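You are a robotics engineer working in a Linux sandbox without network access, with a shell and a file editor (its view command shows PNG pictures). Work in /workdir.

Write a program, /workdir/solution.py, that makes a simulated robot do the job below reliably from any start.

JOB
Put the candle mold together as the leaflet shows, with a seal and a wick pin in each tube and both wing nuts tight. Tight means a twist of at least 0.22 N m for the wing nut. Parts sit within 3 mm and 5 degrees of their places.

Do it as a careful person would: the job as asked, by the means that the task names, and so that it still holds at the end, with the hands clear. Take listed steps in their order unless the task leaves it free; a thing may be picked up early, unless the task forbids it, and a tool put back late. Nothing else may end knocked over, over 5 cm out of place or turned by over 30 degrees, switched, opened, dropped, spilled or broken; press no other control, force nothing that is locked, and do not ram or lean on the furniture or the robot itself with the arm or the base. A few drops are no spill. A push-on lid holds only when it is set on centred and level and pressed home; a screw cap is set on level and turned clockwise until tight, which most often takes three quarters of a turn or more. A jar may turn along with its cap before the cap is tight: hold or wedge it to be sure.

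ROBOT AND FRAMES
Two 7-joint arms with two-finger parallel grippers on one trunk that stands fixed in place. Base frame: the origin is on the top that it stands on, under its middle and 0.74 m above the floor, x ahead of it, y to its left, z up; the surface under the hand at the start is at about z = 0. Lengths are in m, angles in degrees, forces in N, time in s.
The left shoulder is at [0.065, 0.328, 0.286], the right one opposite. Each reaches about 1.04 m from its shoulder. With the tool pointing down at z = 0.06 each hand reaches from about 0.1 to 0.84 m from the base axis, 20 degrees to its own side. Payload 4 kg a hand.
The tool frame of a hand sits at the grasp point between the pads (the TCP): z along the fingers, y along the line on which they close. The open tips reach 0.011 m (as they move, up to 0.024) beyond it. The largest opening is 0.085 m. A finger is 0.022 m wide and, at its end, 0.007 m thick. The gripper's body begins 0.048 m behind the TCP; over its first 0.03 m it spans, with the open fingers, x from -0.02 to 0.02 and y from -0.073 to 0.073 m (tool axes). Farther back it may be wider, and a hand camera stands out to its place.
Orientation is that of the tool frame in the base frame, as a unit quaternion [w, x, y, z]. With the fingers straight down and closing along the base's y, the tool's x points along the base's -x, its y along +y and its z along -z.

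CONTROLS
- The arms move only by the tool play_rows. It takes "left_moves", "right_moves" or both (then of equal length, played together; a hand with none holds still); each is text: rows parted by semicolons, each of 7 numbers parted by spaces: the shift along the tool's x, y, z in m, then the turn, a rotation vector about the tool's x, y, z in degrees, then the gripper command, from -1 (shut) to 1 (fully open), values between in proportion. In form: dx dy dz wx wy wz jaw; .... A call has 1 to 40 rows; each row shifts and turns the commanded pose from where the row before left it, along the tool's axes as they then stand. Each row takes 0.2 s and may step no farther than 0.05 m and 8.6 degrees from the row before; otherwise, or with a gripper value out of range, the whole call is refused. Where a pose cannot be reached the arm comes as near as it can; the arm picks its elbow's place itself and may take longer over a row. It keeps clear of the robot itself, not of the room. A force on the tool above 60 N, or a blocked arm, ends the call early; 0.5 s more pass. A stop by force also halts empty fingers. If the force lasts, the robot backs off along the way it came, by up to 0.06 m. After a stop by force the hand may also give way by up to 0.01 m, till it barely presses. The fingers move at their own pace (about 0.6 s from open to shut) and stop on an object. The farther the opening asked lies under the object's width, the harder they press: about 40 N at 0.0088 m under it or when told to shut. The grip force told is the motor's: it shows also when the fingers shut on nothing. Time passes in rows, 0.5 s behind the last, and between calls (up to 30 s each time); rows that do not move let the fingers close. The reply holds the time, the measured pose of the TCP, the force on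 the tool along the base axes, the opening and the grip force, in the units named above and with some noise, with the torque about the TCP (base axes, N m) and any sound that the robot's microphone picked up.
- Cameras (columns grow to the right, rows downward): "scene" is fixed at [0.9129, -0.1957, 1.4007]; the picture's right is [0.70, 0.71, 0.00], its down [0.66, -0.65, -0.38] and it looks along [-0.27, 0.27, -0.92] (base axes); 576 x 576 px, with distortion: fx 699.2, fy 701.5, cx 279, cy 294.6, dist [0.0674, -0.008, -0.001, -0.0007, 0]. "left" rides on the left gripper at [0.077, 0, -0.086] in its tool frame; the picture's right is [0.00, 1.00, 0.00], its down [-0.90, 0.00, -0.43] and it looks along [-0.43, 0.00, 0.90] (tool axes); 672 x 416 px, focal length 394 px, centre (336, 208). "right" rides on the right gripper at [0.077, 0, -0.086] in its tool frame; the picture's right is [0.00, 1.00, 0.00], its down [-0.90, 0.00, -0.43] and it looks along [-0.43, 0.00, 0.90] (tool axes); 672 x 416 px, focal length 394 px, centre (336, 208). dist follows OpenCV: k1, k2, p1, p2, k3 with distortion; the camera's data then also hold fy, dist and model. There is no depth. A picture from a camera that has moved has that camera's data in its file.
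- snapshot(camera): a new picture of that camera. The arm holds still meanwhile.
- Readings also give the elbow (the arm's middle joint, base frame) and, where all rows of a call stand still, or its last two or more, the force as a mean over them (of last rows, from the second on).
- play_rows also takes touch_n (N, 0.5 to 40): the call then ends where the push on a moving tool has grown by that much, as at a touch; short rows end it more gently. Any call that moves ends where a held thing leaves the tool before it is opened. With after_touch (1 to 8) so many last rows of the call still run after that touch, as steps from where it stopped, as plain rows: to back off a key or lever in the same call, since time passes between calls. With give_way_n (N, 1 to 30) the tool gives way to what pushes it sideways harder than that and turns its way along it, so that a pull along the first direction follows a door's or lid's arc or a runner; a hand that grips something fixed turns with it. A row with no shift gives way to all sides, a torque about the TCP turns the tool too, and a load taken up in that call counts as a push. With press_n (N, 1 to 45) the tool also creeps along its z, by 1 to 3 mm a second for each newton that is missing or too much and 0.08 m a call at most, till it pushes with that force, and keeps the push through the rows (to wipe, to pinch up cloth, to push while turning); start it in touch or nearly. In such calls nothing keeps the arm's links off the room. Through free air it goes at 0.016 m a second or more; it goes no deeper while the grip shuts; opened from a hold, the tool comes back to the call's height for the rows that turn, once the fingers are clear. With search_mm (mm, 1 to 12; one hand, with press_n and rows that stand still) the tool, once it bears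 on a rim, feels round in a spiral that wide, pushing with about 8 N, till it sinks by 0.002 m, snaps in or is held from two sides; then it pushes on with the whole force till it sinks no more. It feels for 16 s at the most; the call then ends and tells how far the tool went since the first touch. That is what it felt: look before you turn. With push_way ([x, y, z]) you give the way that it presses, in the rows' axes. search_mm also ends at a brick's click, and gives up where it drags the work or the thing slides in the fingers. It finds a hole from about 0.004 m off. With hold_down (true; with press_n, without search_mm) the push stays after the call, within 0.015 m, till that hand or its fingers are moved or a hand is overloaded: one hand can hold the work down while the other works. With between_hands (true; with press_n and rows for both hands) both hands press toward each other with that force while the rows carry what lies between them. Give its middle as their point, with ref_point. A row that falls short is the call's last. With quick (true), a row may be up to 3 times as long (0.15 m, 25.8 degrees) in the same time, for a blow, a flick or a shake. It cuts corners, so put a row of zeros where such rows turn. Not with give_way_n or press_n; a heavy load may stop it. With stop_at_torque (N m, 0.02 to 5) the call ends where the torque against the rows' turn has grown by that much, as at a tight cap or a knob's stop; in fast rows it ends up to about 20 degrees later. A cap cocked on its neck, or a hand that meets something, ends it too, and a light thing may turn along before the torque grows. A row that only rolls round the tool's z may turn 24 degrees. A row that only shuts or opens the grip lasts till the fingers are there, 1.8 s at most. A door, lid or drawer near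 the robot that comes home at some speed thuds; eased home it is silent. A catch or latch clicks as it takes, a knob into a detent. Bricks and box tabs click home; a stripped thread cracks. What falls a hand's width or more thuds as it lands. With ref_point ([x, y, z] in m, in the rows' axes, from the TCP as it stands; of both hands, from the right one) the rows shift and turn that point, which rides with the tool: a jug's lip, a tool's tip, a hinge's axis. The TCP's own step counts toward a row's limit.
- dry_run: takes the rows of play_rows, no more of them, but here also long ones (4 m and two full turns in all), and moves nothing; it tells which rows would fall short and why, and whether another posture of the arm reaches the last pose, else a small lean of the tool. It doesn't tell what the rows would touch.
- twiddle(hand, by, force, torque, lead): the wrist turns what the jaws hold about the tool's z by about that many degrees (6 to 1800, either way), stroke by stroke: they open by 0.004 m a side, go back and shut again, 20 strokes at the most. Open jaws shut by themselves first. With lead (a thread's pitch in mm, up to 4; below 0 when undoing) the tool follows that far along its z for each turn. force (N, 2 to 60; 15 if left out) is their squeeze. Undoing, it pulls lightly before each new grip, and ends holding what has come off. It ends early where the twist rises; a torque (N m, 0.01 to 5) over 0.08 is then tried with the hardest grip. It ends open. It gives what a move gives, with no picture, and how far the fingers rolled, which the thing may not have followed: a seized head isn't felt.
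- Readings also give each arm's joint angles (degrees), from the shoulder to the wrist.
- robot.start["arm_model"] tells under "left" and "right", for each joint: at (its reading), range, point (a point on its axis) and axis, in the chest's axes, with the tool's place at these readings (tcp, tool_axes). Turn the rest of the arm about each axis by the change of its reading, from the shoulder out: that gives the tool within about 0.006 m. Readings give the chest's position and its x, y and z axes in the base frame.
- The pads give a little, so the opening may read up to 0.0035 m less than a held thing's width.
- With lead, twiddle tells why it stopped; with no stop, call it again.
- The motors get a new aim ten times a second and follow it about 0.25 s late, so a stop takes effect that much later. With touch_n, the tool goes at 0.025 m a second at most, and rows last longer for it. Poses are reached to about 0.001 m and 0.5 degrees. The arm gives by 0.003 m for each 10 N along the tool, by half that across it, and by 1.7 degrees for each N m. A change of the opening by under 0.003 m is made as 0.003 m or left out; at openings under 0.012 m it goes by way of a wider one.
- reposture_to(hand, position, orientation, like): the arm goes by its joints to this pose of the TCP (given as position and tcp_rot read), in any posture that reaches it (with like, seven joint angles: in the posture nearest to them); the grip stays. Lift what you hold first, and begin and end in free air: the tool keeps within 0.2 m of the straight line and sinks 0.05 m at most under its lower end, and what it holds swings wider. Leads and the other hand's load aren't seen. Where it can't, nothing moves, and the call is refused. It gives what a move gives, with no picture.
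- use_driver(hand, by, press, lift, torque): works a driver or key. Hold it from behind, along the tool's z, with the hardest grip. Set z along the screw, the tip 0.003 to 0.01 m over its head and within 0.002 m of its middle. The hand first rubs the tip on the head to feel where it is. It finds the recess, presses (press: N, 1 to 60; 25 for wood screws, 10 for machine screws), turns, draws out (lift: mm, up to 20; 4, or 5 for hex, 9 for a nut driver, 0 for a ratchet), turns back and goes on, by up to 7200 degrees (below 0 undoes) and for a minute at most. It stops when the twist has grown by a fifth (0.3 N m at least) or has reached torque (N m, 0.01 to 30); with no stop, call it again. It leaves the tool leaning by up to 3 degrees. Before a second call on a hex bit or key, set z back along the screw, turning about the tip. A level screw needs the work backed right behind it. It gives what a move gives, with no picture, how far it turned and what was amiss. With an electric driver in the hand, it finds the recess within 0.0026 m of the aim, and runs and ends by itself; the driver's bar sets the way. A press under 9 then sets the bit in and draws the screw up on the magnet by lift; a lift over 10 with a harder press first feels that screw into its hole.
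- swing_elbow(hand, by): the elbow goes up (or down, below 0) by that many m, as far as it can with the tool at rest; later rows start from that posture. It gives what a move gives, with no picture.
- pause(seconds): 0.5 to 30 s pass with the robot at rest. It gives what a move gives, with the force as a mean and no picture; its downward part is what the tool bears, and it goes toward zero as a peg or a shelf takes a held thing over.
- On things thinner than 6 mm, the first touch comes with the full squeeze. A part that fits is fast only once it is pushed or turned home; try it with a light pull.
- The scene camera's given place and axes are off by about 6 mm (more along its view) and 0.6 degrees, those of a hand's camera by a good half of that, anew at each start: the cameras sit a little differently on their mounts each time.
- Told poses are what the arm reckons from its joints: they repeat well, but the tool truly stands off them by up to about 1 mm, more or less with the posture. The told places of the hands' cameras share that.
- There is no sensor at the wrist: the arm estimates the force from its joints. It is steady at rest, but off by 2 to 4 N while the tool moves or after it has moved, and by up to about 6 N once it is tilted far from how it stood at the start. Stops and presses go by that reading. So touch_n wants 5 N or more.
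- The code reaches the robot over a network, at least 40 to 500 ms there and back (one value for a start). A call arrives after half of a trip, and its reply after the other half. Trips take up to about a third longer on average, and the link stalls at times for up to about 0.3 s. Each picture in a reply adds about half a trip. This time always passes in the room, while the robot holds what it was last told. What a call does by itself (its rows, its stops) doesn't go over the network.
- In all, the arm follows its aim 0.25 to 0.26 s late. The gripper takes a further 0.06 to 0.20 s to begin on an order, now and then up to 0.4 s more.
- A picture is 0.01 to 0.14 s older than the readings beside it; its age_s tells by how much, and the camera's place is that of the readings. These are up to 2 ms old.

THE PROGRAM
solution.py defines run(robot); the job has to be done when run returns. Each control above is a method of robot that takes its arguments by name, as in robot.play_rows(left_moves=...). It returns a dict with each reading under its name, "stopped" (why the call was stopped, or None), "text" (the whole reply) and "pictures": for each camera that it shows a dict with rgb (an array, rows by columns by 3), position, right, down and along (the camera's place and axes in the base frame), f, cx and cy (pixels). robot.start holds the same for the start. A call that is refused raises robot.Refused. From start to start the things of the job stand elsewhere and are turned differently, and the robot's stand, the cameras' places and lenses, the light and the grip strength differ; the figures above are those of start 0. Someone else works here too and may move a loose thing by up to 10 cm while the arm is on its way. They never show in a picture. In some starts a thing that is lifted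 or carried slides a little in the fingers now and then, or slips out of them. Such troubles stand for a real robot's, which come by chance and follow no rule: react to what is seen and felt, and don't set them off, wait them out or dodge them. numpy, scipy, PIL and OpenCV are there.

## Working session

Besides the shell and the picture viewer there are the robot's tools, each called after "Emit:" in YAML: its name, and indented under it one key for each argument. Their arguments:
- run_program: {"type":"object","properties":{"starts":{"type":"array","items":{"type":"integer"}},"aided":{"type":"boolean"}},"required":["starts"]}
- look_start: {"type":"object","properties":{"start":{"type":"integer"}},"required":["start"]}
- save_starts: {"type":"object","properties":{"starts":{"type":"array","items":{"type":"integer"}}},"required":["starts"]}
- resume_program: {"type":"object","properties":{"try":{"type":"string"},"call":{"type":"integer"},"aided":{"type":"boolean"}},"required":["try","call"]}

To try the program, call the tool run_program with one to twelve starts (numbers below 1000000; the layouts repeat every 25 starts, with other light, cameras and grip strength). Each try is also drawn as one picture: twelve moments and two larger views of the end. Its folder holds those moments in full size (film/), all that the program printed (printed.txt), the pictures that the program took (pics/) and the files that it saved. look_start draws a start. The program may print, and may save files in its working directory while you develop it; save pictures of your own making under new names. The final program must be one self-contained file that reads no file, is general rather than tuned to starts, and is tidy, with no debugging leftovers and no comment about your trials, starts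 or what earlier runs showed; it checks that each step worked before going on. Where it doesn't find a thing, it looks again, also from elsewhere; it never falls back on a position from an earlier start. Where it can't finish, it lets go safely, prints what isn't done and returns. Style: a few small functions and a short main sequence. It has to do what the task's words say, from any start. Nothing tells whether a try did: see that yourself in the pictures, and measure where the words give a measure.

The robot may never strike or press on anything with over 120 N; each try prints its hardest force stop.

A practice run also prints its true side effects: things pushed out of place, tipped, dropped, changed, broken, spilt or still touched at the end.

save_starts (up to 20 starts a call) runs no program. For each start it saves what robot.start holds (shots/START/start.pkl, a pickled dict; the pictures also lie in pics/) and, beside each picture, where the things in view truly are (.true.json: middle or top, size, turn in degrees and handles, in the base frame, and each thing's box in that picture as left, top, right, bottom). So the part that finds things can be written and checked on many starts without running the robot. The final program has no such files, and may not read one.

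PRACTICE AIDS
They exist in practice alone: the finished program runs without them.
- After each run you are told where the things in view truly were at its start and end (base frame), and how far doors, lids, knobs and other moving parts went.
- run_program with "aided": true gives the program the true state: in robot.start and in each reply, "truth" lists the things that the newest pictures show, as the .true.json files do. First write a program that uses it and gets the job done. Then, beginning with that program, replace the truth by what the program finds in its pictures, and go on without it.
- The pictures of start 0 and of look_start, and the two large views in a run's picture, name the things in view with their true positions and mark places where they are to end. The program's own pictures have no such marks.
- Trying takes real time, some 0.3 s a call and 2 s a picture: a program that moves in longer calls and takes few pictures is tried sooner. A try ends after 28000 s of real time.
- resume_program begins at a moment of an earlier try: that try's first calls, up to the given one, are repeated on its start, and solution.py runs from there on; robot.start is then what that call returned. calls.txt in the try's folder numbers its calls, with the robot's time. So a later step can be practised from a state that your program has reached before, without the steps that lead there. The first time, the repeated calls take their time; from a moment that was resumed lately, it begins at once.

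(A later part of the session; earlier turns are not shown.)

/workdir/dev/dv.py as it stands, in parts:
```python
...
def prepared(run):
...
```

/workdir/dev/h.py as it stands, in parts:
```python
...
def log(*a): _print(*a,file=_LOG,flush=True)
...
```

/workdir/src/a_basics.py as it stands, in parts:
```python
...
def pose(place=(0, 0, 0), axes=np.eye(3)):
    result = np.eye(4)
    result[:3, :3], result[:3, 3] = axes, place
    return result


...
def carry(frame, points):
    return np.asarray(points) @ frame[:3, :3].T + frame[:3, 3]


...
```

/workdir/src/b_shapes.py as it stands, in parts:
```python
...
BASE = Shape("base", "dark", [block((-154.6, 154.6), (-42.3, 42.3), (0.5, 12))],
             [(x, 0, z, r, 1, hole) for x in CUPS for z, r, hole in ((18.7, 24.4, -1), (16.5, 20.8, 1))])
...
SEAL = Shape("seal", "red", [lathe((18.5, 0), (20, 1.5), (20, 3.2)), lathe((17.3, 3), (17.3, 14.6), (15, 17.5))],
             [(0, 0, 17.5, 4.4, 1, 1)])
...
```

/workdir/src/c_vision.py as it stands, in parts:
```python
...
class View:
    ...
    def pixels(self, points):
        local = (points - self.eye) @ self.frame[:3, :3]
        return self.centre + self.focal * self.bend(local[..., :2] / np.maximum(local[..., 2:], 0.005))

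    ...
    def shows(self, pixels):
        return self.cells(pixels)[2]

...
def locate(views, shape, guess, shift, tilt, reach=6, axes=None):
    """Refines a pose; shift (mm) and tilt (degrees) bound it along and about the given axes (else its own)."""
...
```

```bash
cd /workdir; cat > tmp/b.py <<'E'
import sys,time; sys.path.insert(0,'dev')
from dv import *
for run in sys.argv[1:]:
    S=prepared(run); print(run,[ (r['pictures']['left']['f'],r['pictures']['left'].get('dist')) for n,nm,a,r in S.log[:1]])
    T=[(SEAL,pose(np.array(u['centre'])-SEAL.middle)) for u in S.truth if u['name']=='rubber seal' and u['tilt']<2]+[(BASE,S.B)]
    ages={n:r['pictures'][a['camera']]['age_s'] for n,nm,a,r in S.log if nm=='snapshot'}
    for v in S.V:
        txt=''
        for sh,F in T:
            c=carry(F,sh.middle)
            if v.shows(v.pixels(c)):
                G,s=locate([v],sh,F,(4,4,0),(0,0,0),6); txt+=' | %s %s at %s %.2f'%(sh.name[:4],np.round(v.pixels(carry(G,sh.middle))-v.pixels(c),1),np.round(v.pixels(c)).astype(int),s)
        print(v.n,ages[v.n],txt)
E
python3 tmp/b.py 017_start15 017_start9
```

```text
017_start15 [(394.5, None)]
18 0.04  | base [0.  0.1] at [341 193] 0.86
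20 0.044  | base [-0.2  0. ] at [337 199] 0.91
23 0.022  | base [ 0. -0.] at [331 203] 0.81
25 0.049  | base [-0.1 -0.2] at [333 206] 0.90
27 0.023  | base [0.2 0.1] at [348 202] 0.90
29 0.04  | base [ 0.5 -0.3] at [352 211] 0.90
31 0.029  | base [ 0.8 -0.4] at [361 279] 0.89
33 0.027  | seal [-0.7 -2.2] at [543 179] 0.98
35 0.039  | seal [-0.1 -0.7] at [363 213] 0.95
37 0.039  | seal [-0.1  1.3] at [189 126] 0.92
39 0.027  | base [-0.4 -0.8] at [434 182] 0.85
41 0.032  | seal [ 1.  -3.1] at [619 312] 0.61 | seal [ 0.2 -2.9] at [649 252] 0.94 | base [0.8 0.7] at [249 282] 0.73
43 0.034  | seal [ 1.1 -1.4] at [375 316] 0.88 | seal [ 0.2 -1.1] at [386 257] 1.00
45 0.05  | seal [-0.8 -2. ] at [462 117] 0.88 | seal [-2.  -1.3] at [466  33] 0.99
47 0.04  | base [-0.9  0.7] at [235  77] 0.84
49 0.053  | seal [1.8 1. ] at [198 237] 0.89 | seal [ 0.9 -0.1] at [277 244] 0.99
51 0.046 
017_start9 [(394.5, None)]
18 0.136  | base [-0.1 -0.3] at [345 198] 0.86
20 0.127  | base [ 0.5 -0. ] at [344 199] 0.97
22 0.122  | base [-0.1 -0.1] at [341 219] 0.87
24 0.108  | base [-0.3 -0. ] at [331 220] 0.96
27 0.128  | base [0.1 0.3] at [318 198] 0.86
29 0.123  | seal [-1.6 -0.6] at [ 72 269] 0.97 | base [-0.8  1.1] at [401 248] 0.91
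31 0.129  | seal [-1.9  0.8] at [303 410] 0.82 | seal [-2.3  0.1] at [188 373] 0.93 | base [-1.2  2.2] at [571 312] 0.78
33 0.132  | base [-0.8  0.3] at [422 278] 0.94
35 0.121  | seal [-1.9 -1.2] at [158 244] 0.98 | seal [-0.8 -1.7] at [216 112] 0.98
37 0.106  | seal [-0.3 -0.2] at [363 241] 0.97 | seal [-0.5  0.3] at [495 259] 1.00
39 0.114  | base [-1.  -0.1] at [375 283] 0.82
41 0.12  | seal [-1.3 -3. ] at [ 85 243] 1.00 | base [-1.7  0.2] at [436 350] 0.84
43 0.136  | seal [-0.2 -2. ] at [171 229] 0.91
45 0.132  | seal [-0.6 -1.5] at [216 221] 0.92 | seal [ 0.9 -0.5] at [282 179] 0.93
47 0.114  | seal [ 0.2 -2.5] at [ 92 142] 0.88 | seal [ 0.5 -4.4] at [ 8 73] 0.97 | base [1.  0.8] at [464 109] 0.97
49 0.124  | seal [-0.7  2.1] at [626 241] 0.97 | seal [-2.   2.3] at [615 304] 1.00 | base [ 1.7 -0.6] at [339  46] 0.92
51 0.122  | seal [0.5 1.3] at [432 136] 0.91 | seal [-1.1  0.6] at [387 209] 0.97
```

```bash
cd /workdir; ls; wc -l src/*.py dev/*.py; cat src/a_basics.py src/b_shapes.py
```

```text
dev
pics
runs
shots
solution.py
src
start0
tmp
   89 src/a_basics.py
  109 src/b_shapes.py
  206 src/c_vision.py
  100 src/d_find.py
  219 src/e_arm.py
  111 dev/dv.py
   28 dev/fake.py
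   26 dev/h.py
   16 dev/truthB.py
   51 dev/v0.py
   42 dev/x0.py
   57 dev/x1.py
   44 dev/x2.py
 1098 total
"""Puts the candle mold together: seals, wick pins, tubes, pan, washers, wing nuts."""
from dataclasses import dataclass, field
from functools import lru_cache

import cv2
import numpy as np
from scipy.spatial import ConvexHull
from scipy.spatial.transform import Rotation

MM = 0.001
X, Y, Z = np.eye(3)


class Trouble(Exception):
    """A step did not go as it should."""


# ---------------------------------------------------------------- poses (4 x 4, base frame)

def unit(v):
    return v / max(np.linalg.norm(v), 1e-12)


def pose(place=(0, 0, 0), axes=np.eye(3)):
    result = np.eye(4)
    result[:3, :3], result[:3, 3] = axes, place
    return result


def turn(axis, degrees):
    return pose(axes=Rotation.from_rotvec(np.radians(degrees) * unit(axis)).as_matrix())


def nudge(step):
    """The pose given by a shift (m) and a rotation vector (radians)."""
    return pose(step[:3], cv2.Rodrigues(np.asarray(step[3:6], float))[0])


def inverse(frame):
    return pose(-frame[:3, :3].T @ frame[:3, 3], frame[:3, :3].T)


def carry(frame, points):
    return np.asarray(points) @ frame[:3, :3].T + frame[:3, 3]


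def shifted(frame, by):
    return pose(by) @ frame


def turned(frame, axis, degrees, about):
    return pose(about) @ turn(axis, degrees) @ pose(-np.asarray(about)) @ frame


def rotation_between(a, b):
    """The rotation vector (degrees, in a's axes) that takes a's axes to b's."""
    return Rotation.from_matrix(a[:3, :3].T @ b[:3, :3]).as_rotvec(degrees=True)


def angle_between(a, b):
    return np.degrees(np.arccos(np.clip(unit(a) @ unit(b), -1, 1)))


def aligning(a, b):
    """The shortest rotation that takes direction a to direction b."""
    axis = np.cross(a, b)
    return turn(axis if np.linalg.norm(axis) > 1e-9 else np.cross(a, [0.6, 0.8, 0.1]), angle_between(a, b))


def heading(v):
    return np.degrees(np.arctan2(v[1], v[0]))


def wrapped(degrees):
    return (degrees + 180) % 360 - 180


def apart(a, b):
    """Distance between two places as seen from above."""
    return np.hypot(a[0] - b[0], a[1] - b[1])


def tool_pose(place, camera_side, lean=0.0):
    """Fingers down, the camera toward the given heading, the fingers leant toward the camera."""
    return pose(place) @ turn(Z, camera_side) @ turn(X, 180) @ turn(Y, lean)


def quaternion(frame):
    return np.roll(Rotation.from_matrix(frame[:3, :3]).as_quat(), 1).tolist()


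# ---------------------------------------------------------------- the kit and the gripper (mm)

def lathe(*profile, at=(0, 0), steps=40):
    """A convex round solid from (radius, height) pairs."""
    a = np.linspace(0, 2 * np.pi, steps, endpoint=False)
    return MM * np.vstack([np.c_[at[0] + r * np.cos(a), at[1] + r * np.sin(a), np.full(steps, z)] for r, z in profile])


def block(xs, ys, zs):
    return MM * np.array([(x, y, z) for x in xs for y in ys for z in zs], float)


@dataclass(eq=False)
class Shape:
    """Convex solids and sharp circles (x, y, z, radius, facing, +1 for a hole); z is up when in place."""
    name: str
    colour: str
    solids: list
    circles: list = field(default_factory=list)
    trim: list = field(default_factory=list)

    def __post_init__(self):
        self.corners = np.vstack(self.solids + self.trim)
        self.height = self.corners[:, 2].max()
        self.middle = Z * self.height / 2


CUPS = (-87, -29, 29, 87)
POSTS = (-138, 138)
WING = ((7.0, 2.6), (11.7, 4.2), (18.0, 12.1), (18.0, 20.8), (12.1, 21.8), (6.5, 11.2))

BASE = Shape("base", "dark", [block((-154.6, 154.6), (-42.3, 42.3), (0.5, 12))],
             [(x, 0, z, r, 1, hole) for x in CUPS for z, r, hole in ((18.7, 24.4, -1), (16.5, 20.8, 1))])
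STUD = Shape("stud", "steel", [lathe((3.9, 3), (3.9, 16.5), (3, 17.5))])
SEAL = Shape("seal", "red", [lathe((18.5, 0), (20, 1.5), (20, 3.2)), lathe((17.3, 3), (17.3, 14.6), (15, 17.5))],
             [(0, 0, 17.5, 4.4, 1, 1)])
PIN = Shape("wick pin", "brass", [lathe((6.4, 121.3), (6.4, 134.3), (4.9, 136))], trim=[lathe((1, 0), (2, 3), (2, 121.3))])
TUBE = Shape("tube", "steel", [lathe((20, 0), (20, 100))],
             [(0, 0, z, r, way, hole) for z, way in ((0, -1), (100, 1)) for r, hole in ((20, -1), (17.8, 1))])
PAN = Shape("pan", "copper", [block((-155, 155), (-27, 27), (0, 3)), block((-116, 116), (-27, 27), (0, 15))],
            [(x, 0, 3, 13.5, 1, 1) for x in CUPS] + [(x, 0, 3, 4.7, 1, 1) for x in POSTS])
WASHER = Shape("washer", "dark", [lathe((12, 0), (12, 3.5))], [(0, 0, 3.5, 4.7, 1, 1), (0, 0, 0, 4.7, -1, 1)])
NUT = Shape("wing nut", "brass", [lathe((8.45, 0), (6.6, 11.1))] +
            [MM * np.array([(side * s, y, z) for s, z in WING for y in (-1.4, 1.4)]) for side in (-1, 1)])

BOARD = block((-400, 400), (-170, 110), (-9, 0))
FITTINGS = ([block((-112, 112), (-25, 25), (12, 19))] +
            [lathe((8.5, 12), (8.5, 116), at=(x, 0)) for x in POSTS] +
            [lathe((4, 116), (4, 134), at=(x, 0)) for x in POSTS] +
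            [lathe((10.5, 0), (10.5, 30), at=(x, -55)) for x in (-295, -215, 215, 295)] +
            [block((x - 4, x + 4), (-150, -80), (0, 9)) for x in (-115, 115)] +
            [lathe((4, 0), (4, 22), at=(x, -90)) for x in (-360, 360)])
STOOLS = block((-900, 900), (290, 700), (-9, 190))
LEAFLET = [block((-218, 218), (-103 + 17 * k, 50), (0, 34 + 34 * k)) for k in range(8)]
MAST = lathe((60, 0), (60, 1000), at=(-10, 0))

HAND = [block((-20, 20), (-40, 40), (-100, -47)),
        block((-58, -35), (-18, 18), (-120, -81)),
        block((35, 98), (-14, 14), (-118, -82)),
        block((30, 72), (-46, 46), (-170, -138)),
        lathe((39, -100), (47, -130), (47, -250), steps=12),
        lathe((72, -255), (72, -360), steps=12)]


def tip_reach(opening):
    """How far the finger tips stand beyond the TCP at this opening."""
    return np.sqrt(0.05715 ** 2 - (opening / 2 - 0.005) ** 2) - 0.0325


def finger_solids(opening):
    """The fingers and their links in the tool frame."""
    g, tip = opening / 2 / MM, tip_reach(opening) / MM
    elbow_y, elbow_z = 61 + 0.22 * g, -62 - 0.6 * g
    solids = []
    for s in (-1, 1):
        solids += [block((-11, 11), (s * g, s * (g + 7.5)), (tip - 38, tip)),
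                   block((-11, 11), (s * (g + 7), s * (g + 14)), (tip - 45, tip - 6)),
                   np.vstack([block((-14, 14), (s * (g + 2), s * (g + 16)), (tip - 38,)),
                              block((-14, 14), (s * (g + 2), s * (g + 32)), (tip - 44, tip - 52))]),
                   np.vstack([block((-14, 14), (s * (g + 20), s * (g + 32)), (tip - 46,)),
                              block((-14, 14), (s * (elbow_y - 14), s * elbow_y), (elbow_z,))]),
                   np.vstack([block((-19, 19), (s * (g + 2), s * (g + 14)), (tip - 42,)),
                              block((-19, 19), (s * 7, s * 19), (-73,))])]
    return solids


def skin(solid, spacing):
    """Points all over a convex solid."""
    points = [solid]
    for a, b, c in solid[ConvexHull(solid).simplices]:
        count = int(max(map(np.linalg.norm, (a - b, b - c, c - a))) / spacing * 1.5) + 1
        i, j = np.tril_indices(count + 1)
        points.append(a + np.outer(i - j, b - a) / count + np.outer(j, c - a) / count)
    points = np.vstack(points)
    return np.vstack([solid, points[np.unique(np.round(points / spacing), axis=0, return_index=True)[1]]])


@lru_cache
def hand_cloud(opening):
    """Points all over the hand, in the tool frame."""
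    return np.vstack([skin(solid, 5 * MM) for solid in finger_solids(opening)] +
                     [skin(solid, 10 * MM) for solid in HAND[:3]] + [skin(solid, 20 * MM) for solid in HAND[3:]])


@lru_cache
def part_cloud(shape):
    return np.vstack([skin(solid, 8 * MM) for solid in shape.solids + shape.trim])
```

```bash
cd /workdir; cat src/c_vision.py src/d_find.py
```

```text
# ---------------------------------------------------------------- pictures

def colour_masks(rgb):
    """Sorts the pixels by the ratios of their channels, which shading leaves nearly alone."""
    smooth = cv2.GaussianBlur(rgb, (0, 0), 0.7) + 4
    rg, gb = np.log(smooth[..., 0] / smooth[..., 1]), np.log(smooth[..., 1] / smooth[..., 2])
    light = smooth.mean(axis=2)
    red = (rg > 0.5) & (rg - gb > 0.28)
    brass = (gb - rg > 0.38) & (gb > 0.45) & (rg < 0.22 + 0.2 * gb)
    green = (rg < -0.07) & (gb - rg > 0.2)
    grey = ~green & (gb < 0.19) & (rg < 0.16)
    copper = ~red & ~brass & (rg > 0.34) & (gb > 0.5)
    white = grey & (light > 130)
    rough = cv2.blur(abs(rgb.mean(axis=2) - cv2.blur(light, (5, 5))), (15, 15)) > 7
    return {"red": red, "brass": brass, "green": green, "copper": copper, "grey": grey, "white": white,
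            "dark": grey & (light < 100), "black": light < 55,
            "wood": ~(red | brass | green | grey | copper) & (light > 85),
            "ridge": (cv2.morphologyEx(light, cv2.MORPH_TOPHAT, np.ones((7, 7))) > 0.22 * light) & (gb < 0.3),
            "print": rough & (cv2.blur(white.astype(np.float32), (15, 15)) > 0.35)}


def white_balance(picture):
    """Gains for the three channels that give the mat its usual green."""
    smooth = cv2.GaussianBlur(picture["rgb"].astype(np.float32), (0, 0), 1.5) + 4
    rg, gb = np.log(smooth[..., 0] / smooth[..., 1]), np.log(smooth[..., 1] / smooth[..., 2])
    mat = (gb - rg > 0.24) & (rg < -0.03)
    return np.exp([-0.19 - np.median(rg[mat]), 0, np.median(gb[mat]) - 0.165]) if mat.mean() > 0.01 else np.ones(3)


def camera_frame(picture):
    axes = np.column_stack([picture["right"], picture["down"], picture["along"]])
    return pose(picture["position"], Rotation.from_matrix(axes).as_matrix())


class View:
    """A picture with the pose of its camera and a mask of what the hand hides."""

    def __init__(self, picture, tint=1.0, correction=np.eye(4)):
        self.rgb = (picture["rgb"] * tint).astype(np.float32)
        self.masks = colour_masks(self.rgb)
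        self.told = camera_frame(picture)
        self.frame = self.told @ correction
        self.focal = np.array([picture["f"], picture.get("fy", picture["f"])], float)
        self.centre = np.array([picture["cx"], picture["cy"]], float)
        self.lens = np.append(np.asarray(picture.get("dist", ()), float), np.zeros(5))[:5]
        self.hidden = np.zeros(self.rgb.shape[:2], np.uint8)

    @property
    def eye(self):
        return self.frame[:3, 3]

    def bend(self, flat):
        if not self.lens.any():
            return flat
        k1, k2, p1, p2, k3 = self.lens
        x, y = flat[..., 0], flat[..., 1]
        r2 = np.minimum(x * x + y * y, 2.0)
        gain = 1 + r2 * (k1 + r2 * (k2 + r2 * k3))
        return np.stack([x * gain + 2 * p1 * x * y + p2 * (r2 + 2 * x * x),
                         y * gain + p1 * (r2 + 2 * y * y) + 2 * p2 * x * y], axis=-1)

    def pixels(self, points):
        local = (points - self.eye) @ self.frame[:3, :3]
        return self.centre + self.focal * self.bend(local[..., :2] / np.maximum(local[..., 2:], 0.005))

    def on_level(self, pixel, height):
        """The point at this height that the pixel shows."""
        flat = seen = (np.asarray(pixel, float) - self.centre) / self.focal
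        for _ in range(5):
            flat = flat + seen - self.bend(flat)
        ray = self.frame[:3, :3] @ np.append(flat, 1)
        return self.eye + ray * (height - self.eye[2]) / min(ray[2], -1e-3)

    def scale(self, point):
        """Pixels to the metre at this point."""
        return self.focal[0] / max((point - self.eye) @ self.frame[:3, 2], 0.02)

    def sample(self, image, pixels):
        spots = pixels.reshape(len(pixels), -1, 2).astype(np.float32)
        values = cv2.remap(image.astype(np.float32, copy=False), spots, None, cv2.INTER_LINEAR)
        return values.reshape(pixels.shape[:-1] + image.shape[2:])

    def cells(self, pixels):
        """The nearest columns and rows, and whether they show the room."""
        height, width = self.hidden.shape
        columns, rows = (np.clip(pixels[..., k] + 0.5, 0, size - 1).astype(int) for k, size in enumerate((width, height)))
        inside = (columns > 3) & (columns < width - 4) & (rows > 3) & (rows < height - 4)
        return columns, rows, inside & (self.hidden[rows, columns] == 0)

    def shows(self, pixels):
        return self.cells(pixels)[2]

    def silhouette(self, solids, frame):
        mask = np.zeros_like(self.hidden)
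        for solid in solids:
            hull = cv2.convexHull(np.int32(np.clip(self.pixels(carry(frame, solid)), -4000, 4000) * 8))
            cv2.fillConvexPoly(mask, hull, 1, shift=3)
        return mask

    def hide(self, solids, frame, margin=3):
        self.hidden |= cv2.dilate(self.silhouette(solids, frame), np.ones((2 * margin + 1,) * 2, np.uint8))


def hull_points(view, solid, frame):
    """Evenly spaced points on a solid's outline, their outward normals, and the outline in pixels."""
    pixels = view.pixels(carry(frame, solid))
    order = cv2.convexHull(pixels.astype(np.float32), returnPoints=False).ravel()
    order = np.append(order, order[0])
    sides = np.diff(pixels[order], axis=0)
    lengths = np.linalg.norm(sides, axis=1) + 1e-9
    normals = np.c_[sides[:, 1], -sides[:, 0]] / lengths[:, None]
    marks = np.append(0, np.cumsum(lengths))
    count = int(np.clip(marks[-1] / 2.5, 16, 160))
    along = (np.arange(count) + 0.5) * marks[-1] / count
    k = np.searchsorted(marks, along) - 1
    part = ((along - marks[k]) / lengths[k])[:, None]
    return solid[order[k]] * (1 - part) + solid[order[k + 1]] * part, normals[k], (pixels[order[:-1]], normals)


def contour(view, shape, frame):
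    """Points of the shape that show as edges, their normals in the picture, and which lie on its outline."""
    hulls = [hull_points(view, solid, frame) for solid in shape.solids]
    found = []
    for own, (points, normals, _) in enumerate(hulls):
        pixels, free = view.pixels(carry(frame, points)), np.ones(len(points), bool)
        for other, (_, _, (corners, outward)) in enumerate(hulls):
            if other != own:
                free &= (pixels @ outward.T - (corners * outward).sum(axis=1)).max(axis=1) > 0.3 * np.sign(own - other)
        found.append((points[free], normals[free], np.ones(free.sum(), bool)))
    eye = carry(inverse(frame), view.eye)
    for x, y, z, radius, facing, hole in shape.circles:
        centre = MM * np.array([x, y, z])
        if facing * unit(eye - centre)[2] > 0.2:
            steps = int(np.clip(2.5 * radius * MM * view.scale(carry(frame, centre)), 12, 80))
            points = lathe((radius, z), at=(x, y), steps=steps)
            pixels = view.pixels(carry(frame, points))
            tangents = np.roll(pixels, -1, axis=0) - np.roll(pixels, 1, axis=0)
            normals = hole * facing * np.c_[tangents[:, 1], -tangents[:, 0]]
            found.append((points, normals / (np.linalg.norm(normals, axis=1)[:, None] + 1e-9), np.zeros(steps, bool)))
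    points, normals, outer = (np.concatenate(column) for column in zip(*found))
    shown = view.shows(view.pixels(carry(frame, points)))
    return points[shown], normals[shown], outer[shown]


def nearest_edges(view, shape, pixels, normals, outer, reach):
    """For each point: the offset along its normal to the likeliest edge, and that edge's weight."""
    offsets = np.arange(-reach - 1.5, reach + 1.6, 0.5)
    lines = pixels[:, None] + offsets[:, None] * normals[:, None]
    aside = np.c_[-normals[:, 1], normals[:, 0]][:, None]
    profile = sum(view.sample(view.rgb, lines + k * aside) for k in (-1, 0, 1)) / 3
    step = profile[:, 3:] - profile[:, :-3]
    strength, offsets = np.linalg.norm(step, axis=2), (offsets[3:] + offsets[:-3]) / 2
    score = np.sqrt(strength) * np.exp(-0.25 * (offsets / reach) ** 2)
    gate = np.ones_like(score)
    if shape.colour in view.masks:
        spots = pixels[:, None] + offsets[:, None] * normals[:, None]
        inside, outside = (view.sample(view.masks[shape.colour], spots + k * normals[:, None]) for k in (-2, 2.5))
        gate[outer] = (0.25 + 0.75 * inside * (1 - 0.7 * outside))[outer]
    gate[~outer] = np.where(step.sum(axis=2) < 0, 1, 0.25)[~outer] if shape is not PAN else 1
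    peaks = (strength[:, 1:-1] >= strength[:, 2:]) & (strength[:, 1:-1] > strength[:, :-2])
    rows, k = np.arange(len(pixels)), ((score * gate)[:, 1:-1] * peaks).argmax(axis=1) + 1
    before, at, after = (strength[rows, k + d] for d in (-1, 0, 1))
    fine = np.clip(0.25 * (before - after) / np.minimum(before - 2 * at + after, -1e-6), -0.25, 0.25)
    return offsets[k] + fine, peaks[rows, k - 1] * gate[rows, k] * np.clip((at - 8) / 16, 0, 1)


def adjust(sights, spread, reach):
    """Finds the numbers that bring the outlines onto the pictures' edges.

    sights are (view, shape, numbers -> pose); spread says how far from zero each number is expected.
    Returns the numbers and the share of the outlines that lies on edges.
    """
    numbers, spread, share = np.zeros(len(spread)), np.maximum(spread, 1e-7), 0.0
    for width in [max(reach * 0.6 ** k, 2.0) for k in range(int(np.log(max(reach, 2) / 2) / 0.51) + 4)]:
        slopes, gaps, hits = [np.diag(1 / spread)], [-numbers / spread], []
        for view, shape, place in sights:
            points, normals, outer = contour(view, shape, place(numbers))
            if len(points) < 6:
                continue
            pixels = view.pixels(carry(place(numbers), points))
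            offsets, weights = nearest_edges(view, shape, pixels, normals, outer, width)
            hits.append(weights * (abs(offsets) < 1.2))
            weights = np.sqrt(weights) / (1 + (2 * offsets / width) ** 2) / (0.5 * width)
            moved = [view.pixels(carry(place(numbers + step), points)) - pixels for step in 1e-6 * np.eye(len(spread))]
            slopes.append(np.einsum("kij,ij,i->ik", moved, normals, weights) / 1e-6)
            gaps.append(offsets * weights)
        if not hits:
            return numbers, 0.0
        numbers = numbers + np.linalg.lstsq(np.vstack(slopes), np.concatenate(gaps), rcond=None)[0]
        share = np.concatenate(hits).mean()
    return numbers, share


def locate(views, shape, guess, shift, tilt, reach=6, axes=None):
    """Refines a pose; shift (mm) and tilt (degrees) bound it along and about the given axes (else its own)."""
    pivot = pose(carry(guess, shape.solids[0].mean(axis=0)), (guess if axes is None else axes)[:3, :3])
    rest = inverse(pivot) @ guess

    def place(numbers):
        return pivot @ nudge(numbers) @ rest

    spread = np.append(MM * np.broadcast_to(shift, 3), np.radians(np.broadcast_to(tilt, 3)))
    numbers, share = adjust([(view, shape, place) for view in views], spread, reach)
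    return place(numbers), share


# ---------------------------------------------------------------- finding things

def patch(xs, ys, z, columns, rows):
    """A level grid of points; the bounds are in mm."""
    return block(np.linspace(*xs, columns), np.linspace(*ys, rows), (z,))


def evidence(views, colour, points):
    """For each point, the share of the pictures showing it in which it has this colour."""
    votes, counts = np.zeros((2, *points.shape[:-1]), np.float32)
    for view in views:
        columns, rows, shown = view.cells(view.pixels(points))
        votes += view.masks[colour][rows, columns] & shown
        counts += shown
    return votes / (counts + 0.1 * min(len(views), 6))


def sweep(views, marks, centre, spans, cell, headings, floor=None):
    """Slides and turns a pattern of (colour, weight, points) about a centre; lists its best scores and poses."""
    pad = int(max(np.linalg.norm(points[:, :2], axis=1).max() for _, _, points in marks) / cell) + 1
    xs, ys = (cell * np.arange(-int(span / cell) - pad, int(span / cell) + pad + 1) for span in spans)
    grid = carry(centre, np.stack(np.broadcast_arrays(xs[:, None], ys, 0.0), axis=-1))
    if floor:
        grid[..., 2] = floor(grid)
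    layer = lru_cache(lambda colour, z: evidence(views, colour, grid + z * Z))
    scores = np.zeros((len(headings), len(xs) - 2 * pad, len(ys) - 2 * pad), np.float32)
    for score, degrees in zip(scores, headings):
        for colour, weight, points in marks:
            for x, y, z in carry(turn(Z, degrees), points):
                i, j = pad + round(x / cell), pad + round(y / cell)
                score += weight / len(points) * layer(colour, round(z, 3))[i:i + len(score), j:j + score.shape[1]]
    best = cv2.GaussianBlur(scores.max(axis=0), (0, 0), 0.8)
    peaks = np.argwhere((best == cv2.dilate(best, np.ones((11, 11)))) & (best > 0))
    return [(best[i, j], pose(grid[i + pad, j + pad], (centre @ turn(Z, headings[scores[:, i, j].argmax()]))[:3, :3]))
            for i, j in sorted(peaks, key=lambda peak: -best[tuple(peak)])[:12]]


def leaflet_face(xs, ups, columns, rows):
    return carry(pose([0, -0.0965, 0]) @ turn(X, 63), patch(xs, ups, 0, columns, rows))


def leaflet_rim(outside):
    xs = (-210 - outside, 210 + outside)
    return np.vstack([leaflet_face(xs, (-outside, 297 + outside), 9, 2), leaflet_face(xs, (25, 275), 2, 6)])


BOARD_MARKS = [("wood", 1, patch((-392, 392), (-162, 102), 0, 8, 4)),
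               ("green", 1, np.vstack([patch((-390, 390), (-182, 122), -9, 8, 2), patch((-412, 412), (-150, 90), -9, 2, 4)])),
               ("grey", 1, patch((-149, 149), (-37, 37), 12, 7, 2)),
               ("wood", 0.5, np.vstack([patch((-145, 145), (-52, 52), 0, 5, 2), patch((-164, 164), (-30, 30), 0, 2, 2)]))]
LEAFLET_MARKS = [("print", 2, leaflet_face((-180, 180), (25, 275), 8, 6)), ("print", -1, leaflet_rim(35)),
                 ("white", 1, leaflet_rim(-6)), ("white", -1, leaflet_rim(8))]


def resting(shape, tilt, lift=0.0):
    """The pose of a shape that rests, so tilted, with its middle over the origin."""
    frame = turn(X, tilt) @ pose(-shape.middle)
    return shifted(frame, Z * (lift * MM - carry(frame, shape.corners)[:, 2].min()))


def marks_of(shape, rest):
    """How a resting shape looks from above: its colour within its outline and not around it."""
    if shape is TUBE and rest[2, 2] > 0.9:
        return [("ridge", 1, lathe((19, 100), steps=24)), ("ridge", -0.5, lathe((13, 100), (25, 100), steps=12)),
                ("dark", 0.3, lathe((12, 100), steps=8)), ("dark", -0.3, lathe((25, 100), steps=12))]
    corners = carry(rest, shape.corners) / MM
    hulls = [cv2.convexHull(np.float32(carry(rest, solid)[:, :2] / MM)) for solid in shape.solids + shape.trim]
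    grid = block(*[np.arange(corners[:, k].min() - 7, corners[:, k].max() + 7, 2) for k in (0, 1)],
                 (carry(rest, shape.solids[0])[:, 2].mean() / MM,))
    depth = np.array([max(cv2.pointPolygonTest(hull, point[:2] / MM, True) for hull in hulls) for point in grid])
    colour = "grey" if shape is TUBE else shape.colour
    inside, around = np.random.default_rng(0).permutation(grid[depth > 1]), grid[(depth < -3) & (depth > -6.5)]
    return [(colour, 1, inside[:80]), (colour, -1, np.random.default_rng(0).permutation(around)[:80])]


RESTS = {SEAL: ((0, 0), (180, 0), (100, 0)), PIN: ((0, 0), (88, 0)), TUBE: ((0, 0), (90, 0)),
         PAN: ((0, 8.5),), WASHER: ((0, 10.5), (0, 0)), NUT: ((98, 0), (0, 0), (180, 0))}


def best_views(views, point, count=4):
    showing = [view for view in views if view.shows(view.pixels(point))]
    return sorted(showing, key=lambda view: -view.scale(point))[:count]


def sightings(views, shape, centre, spans, floor):
    """Lists (share, pose) for all that looks like this shape around a centre."""
    found = []
    for tilt, lift in RESTS[shape]:
        rest = resting(shape, tilt, lift)
        round_one = tilt in (0, 180) and shape not in (PAN, NUT)
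        headings = [0] if round_one else np.arange(0, 360, 3 if shape is PAN else 12)
        for score, place in sweep(views, marks_of(shape, rest), centre, spans, 2.5 * MM, headings, floor):
            if score > 0.2:
                guess = place @ rest
                near = best_views(views, carry(guess, shape.solids[0].mean(axis=0)), 5)
                frame, share = locate(near, shape, guess, (4, 4, 2), (8, 8, 8), 8, axes=np.eye(4))
                found.append((share, frame, score, tilt, lift, len(near)))
    return sorted(found, key=lambda item: -item[0])
```

```bash
cd /workdir; cat src/e_arm.py; cat dev/mk.sh dev/h.py
```

```text
# ---------------------------------------------------------------- room to move

CELL = 2 * MM
MARGINS = (2 * MM, 4 * MM, 8 * MM, 14 * MM, 24 * MM)
CEILING = 0.16
HEADROOM = 0.02


class Ground:
    """The heights of all things as seen from above, widened by each of MARGINS."""

    def __init__(self, solids):
        heights = np.zeros((850, 1000), np.float32)
        for solid in sorted(solids, key=lambda solid: solid[:, 2].max()):
            cv2.fillConvexPoly(heights, cv2.convexHull(self.cells(solid)[:, ::-1].copy()), float(solid[:, 2].max()))
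        self.maps = []
        for more in np.diff(MARGINS, prepend=0):
            heights = cv2.dilate(heights, cv2.getStructuringElement(cv2.MORPH_ELLIPSE, (2 * round(more / CELL) + 1,) * 2))
            self.maps.append(heights)

    @staticmethod
    def cells(points):
        return np.clip((points[..., :2] + (0.4, 1.0)) / CELL + 0.5, 0, (849, 999)).astype(np.int32)

    def heights(self, points, level):
        cells = self.cells(points)
        return self.maps[level][cells[..., 0], cells[..., 1]]

    def clearance(self, points):
        """The widest margin with which the points can come straight down to where they are; else 0."""
        free = 0.0
        for level, margin in enumerate(MARGINS):
            points = points[points[:, 2] < self.heights(points, -1)]
            if np.any(points[:, 2] < self.heights(points, level)):
                break
            free = margin
        return free

    def rise(self, points):
        """How far the points have to go up to travel safely."""
        return np.max(np.maximum(self.heights(points, -1), CEILING) + HEADROOM - points[:, 2])


# ---------------------------------------------------------------- an arm

OPEN = 0.085
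STILL = np.zeros(6)


class Arm:
    """One arm with its gripper and camera."""

    def __init__(self, robot, side):
        self.robot, self.side = robot, side
        model = robot.start["arm_model"][side]
        joints = np.array([*model["point"], model["tcp"]]) + robot.start["chest position"]
        self.shoulder = np.append(joints[0, :2], joints[1, 2])
        self.upper, self.fore, self.hand = np.linalg.norm(np.diff(joints[1::2], axis=0), axis=1)
        self.read(robot.start)
        picture = robot.start["pictures"][side]
        self.mount = inverse(self.pose) @ camera_frame(picture)
        self.tint = white_balance(picture)
        self.correction = None
        self.gap = OPEN
        self.load, self.grip = None, None

    def read(self, reply):
        axes = Rotation.from_quat(np.roll(reply[self.side + "_tcp_rot"], -1)).as_matrix()
        self.pose = pose(reply[self.side + "_position"], axes)
        self.opening = reply[self.side + "_gripper_width"]
        self.force = np.array(reply[self.side + "_wrist_force"])
        self.elbow = np.array(reply[self.side + "_elbow"])
        self.stopped = reply["stopped"]

    def text(self, rows):
        jaw = 2 * self.gap / OPEN - 1
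        return {self.side + "_moves": ";".join(" ".join(f"{value:.6f}" for value in (*row, jaw)) for row in rows)}

    def play(self, rows, **options):
        """Plays the rows; without options, being stopped is trouble."""
        for first in range(0, len(rows), 40):
            self.read(self.robot.play_rows(**self.text(rows[first:first + 40]), **options))
            if self.stopped and not options:
                raise Trouble(f"the {self.side} arm was stopped: {self.stopped}")
            if self.stopped:
                break

    def rows(self, goals, pace=0.045, swing=8.4):
        rows, here = [], self.pose
        for goal in goals:
            shift, roll = goal[:3, 3] - here[:3, 3], rotation_between(here, goal)
            count = int(max(np.linalg.norm(shift) / pace, np.linalg.norm(roll) / swing)) + 1
            for k in range(count):
                axes = here[:3, :3] @ Rotation.from_rotvec(roll * k / count, degrees=True).as_matrix()
                rows.append(np.append(shift @ axes, roll) / count)
            here = goal
        return rows

    def move(self, *goals, pace=0.045, **options):
        """Goes straight from pose to pose and comes to rest."""
        self.play(self.rows(goals, pace) + [STILL], **options)

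    def look(self):
        picture = self.robot.snapshot(camera=self.side)["pictures"][self.side]
        view = View(picture, self.tint, np.eye(4) if self.correction is None else self.correction)
        self.pose = view.told @ inverse(self.mount)
        view.hide(finger_solids(self.opening), self.pose)
        return view

    def polar(self, frame):
        """A pose as radius, bearing and height about the shoulder, and the tool's two leans and its roll."""
        offset = frame[:3, 3] - self.shoulder
        local = turn(Z, -heading(offset)) @ pose(axes=frame[:3, :3])
        swing = aligning(-Z, local[:3, 2])
        return np.array([np.hypot(*offset[:2]), heading(offset), frame[2, 3],
                         *rotation_between(np.eye(4), swing)[:2], heading((inverse(swing) @ local)[:3, 0])])

    def from_polar(self, radius, bearing, height, sideways, inward, roll):
        swing = nudge([radius, 0, height, *np.radians([sideways, inward, 0])])
        return pose([*self.shoulder[:2], 0]) @ turn(Z, bearing) @ swing @ tool_pose((0, 0, 0), roll)

    def joints(self, frame):
        """The wrist, and the elbow at its highest, for this pose of the tool."""
        wrist = frame[:3, 3] - self.hand * frame[:3, 2]
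        span, way = np.linalg.norm(wrist - self.shoulder), unit(wrist - self.shoulder)
        along = min((self.upper ** 2 - self.fore ** 2 + span ** 2) / (2 * span), self.upper)
        return wrist, self.shoulder + along * way + np.sqrt(self.upper ** 2 - along ** 2) * unit(Z - way * way[2])

    def reaches(self, frame):
        wrist, elbow = self.joints(frame)
        if not 0.27 < np.linalg.norm(wrist - self.shoulder) < self.upper + self.fore - 0.012:
            return False
        across = unit(np.cross(wrist - self.shoulder, Z))
        hinge = np.cross(unit(wrist - elbow), frame[:3, 2])
        hinge = hinge * np.sign(hinge @ across) + 0.1 * across
        return (angle_between(wrist - elbow, frame[:3, 2]) < 108 and angle_between(hinge, frame[:3, 1]) < 155
                and abs(self.polar(frame)[5]) < 150)

    def links(self, frame):
        """Points along the underside of the upper arm and the forearm."""
        wrist, elbow = self.joints(frame)
        spine = np.vstack([np.linspace(self.shoulder, elbow, 15)[5:], np.linspace(elbow, wrist, 12)])
        across = 0.04 * unit(np.cross(wrist - self.shoulder, Z))
        return np.vstack([spine - 0.06 * Z, spine - 0.05 * Z + across, spine - 0.05 * Z - across])

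    def cloud(self):
        """Points all over the hand and what it holds, in the tool frame."""
        if self.load is None:
            return hand_cloud(OPEN)
        return np.vstack([hand_cloud(OPEN), carry(self.grip, part_cloud(self.load.shape))])

    def route(self, start, goal, ground, cloud):
        """Poses that lead up from the start, round the shoulder above all things, and to the goal or above it."""
        a, b = (self.polar(shifted(end, Z * max(ground.rise(carry(end, cloud)), 0))) for end in (start, goal))
        sweep_length = np.linalg.norm([a[0] - b[0], np.radians(a[1] - b[1]) * max(a[0], b[0]), a[2] - b[2]])
        turning = np.linalg.norm([*(a - b)[3:5], a[1] + a[5] - b[1] - b[5]])
        poses = [self.from_polar(*c) for c in np.linspace(a, b, int(max(sweep_length / 0.042, turning / 7.8)) + 2)]
        rises = np.pad([ground.rise(carry(frame, cloud)) for frame in poses], 1)
        return [shifted(frame, Z * max(*rises[k:k + 3], 0)) for k, frame in enumerate(poses)]

    def travel(self, goal, ground):
        """Goes to the goal or, where that lies low, to a safe height above it."""
        poses = self.route(self.pose, goal, ground, self.cloud())
        climb = [poses[0]] * 2 if poses[0][2, 3] > self.pose[2, 3] + 0.02 else []
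        self.move(*climb, *poses[1:])
        if self.joints(self.pose)[1][2] - self.elbow[2] > 0.025:
            self.read(self.robot.swing_elbow(hand=self.side, by=0.3))

    def home(self):
        return self.from_polar(0.45, np.copysign(40, self.shoulder[1]), 0.42, 0, 0, 0)

    def unwind(self):
        """Goes up and home in the plain posture, with the elbow high."""
        self.move(shifted(self.pose, Z * max(0.4 - self.pose[2, 3], 0)))
        bearing = -abs(self.polar(self.home())[1])
        self.read(self.robot.reposture_to(hand=self.side, position=self.home()[:3, 3].tolist(),
                                          orientation=quaternion(self.home()), like=[bearing, 20, 0, 80, 0, 80, 0]))

    def viewpoints(self, target, distance, ground):
        """The safe poses from which the camera sees the target from this far."""
        for inward in (20, 0, -20, -40):
            for roll in range(-120, 121, 30):
                axes = self.from_polar(0, heading(target - self.shoulder), 0, 0, inward, roll)
                camera = axes @ self.mount
                frame = shifted(axes, target - carry(camera, distance * Z))
                sight = np.linspace(target, carry(frame, self.mount[:3, 3]), 12)[7:]
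                if (camera[2, 2] < -0.72 and self.reaches(frame) and ground.rise(carry(frame, self.cloud())) <= 0
                        and ground.clearance(np.vstack([self.links(frame), sight])) == MARGINS[-1]):
                    yield frame

    def tour(self, targets, count, distance, ground):
        """Takes pictures that show the targets, and the room just above them, from as many sides as can be."""
        aims = 0.8 * targets + 0.2 * targets.mean(axis=0)
        stops = [frame for aim in aims for frame in self.viewpoints(aim, distance, ground)]
        if not stops:
            return []
        cameras = np.array(stops) @ self.mount
        rays = np.vstack([targets, targets + 0.1 * Z]) - cameras[:, None, :3, 3]
        right, down, depth = np.moveaxis(rays @ cameras[:, :3, :3], -1, 0)
        rays /= np.linalg.norm(rays, axis=2, keepdims=True)
        worth = (abs(right) < 0.72 * depth) & (abs(down + 0.1 * depth) < 0.34 * depth)
        worth = worth * distance / np.maximum(depth, distance) * np.clip(-rays[..., 2] - 0.5, 0, 0.35)
        rolls, roll = np.array([self.polar(frame)[5] for frame in stops]), self.polar(self.pose)[5]
        chosen = []
        for _ in range(count):
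            best = np.argmax(worth.sum(axis=1) / (1 + abs(rolls - roll) / 1000))
            chosen.append(best)
            novelty = 0.6 * np.minimum(np.linalg.norm(rays - rays[best], axis=2) / 0.7, 1) + 0.01
            worth = worth * np.where(worth[best] > 0, novelty, 1)
        views = []
        while chosen:
            here = self.polar(self.pose)
            nearest = min(chosen, key=lambda k: np.linalg.norm((self.polar(stops[k]) - here) * (200, 2, 0, 1, 1, 1)))
            chosen.remove(nearest)
            self.travel(stops[nearest], ground)
            views.append(self.look())
        return views
#!/bin/bash
cat src/*.py dev/h.py - > solution.py


# ================= dev harness
import pickle as _pickle, time as _time, traceback as _tb
np.set_printoptions(precision=4,suppress=True,linewidth=200)
_LOG=open('dev.txt','w'); _print=print
def log(*a): _print(*a,file=_LOG,flush=True)
def desc(F): return 'p %s tilt %.1f>%.0f yaw %.1f'%(np.round(F[:3,3]*1000,1),angle_between(F[:3,2],Z),heading(F[:3,2]),heading(F[:3,0]))
def _strip(r):
    r=dict(r); r['pictures']={k:{a:b for a,b in p.items() if a!='rgb'} for k,p in r.get('pictures',{}).items()}; return r
class Spy:
    def __init__(s,robot,n=0):
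        s._r=robot; s.start=robot.start; s.Refused=robot.Refused; s.n=n; s.f=open('log.pkl','wb'); s.last=robot.start; s.truth=robot.start.get('truth')
        _pickle.dump((n,'start',{},_strip(robot.start)),s.f)
    def __getattr__(s,name):
        def call(**k):
            s.n+=1
            try: r=getattr(s._r,name)(**k)
            except s.Refused as e:
                _pickle.dump((s.n,name,k,str(e)),s.f); log('   REFUSED',s.n,name,e); raise
            _pickle.dump((s.n,name,k,_strip(r)),s.f); s.f.flush()
            if 'time_s' in r and 'left_position' in r: s.last=r
            if r.get('truth'): s.truth=r['truth']
            if r.get('stopped'): log('   #%d %s stopped: %s'%(s.n,name,r['stopped']))
            return r
        return call
```

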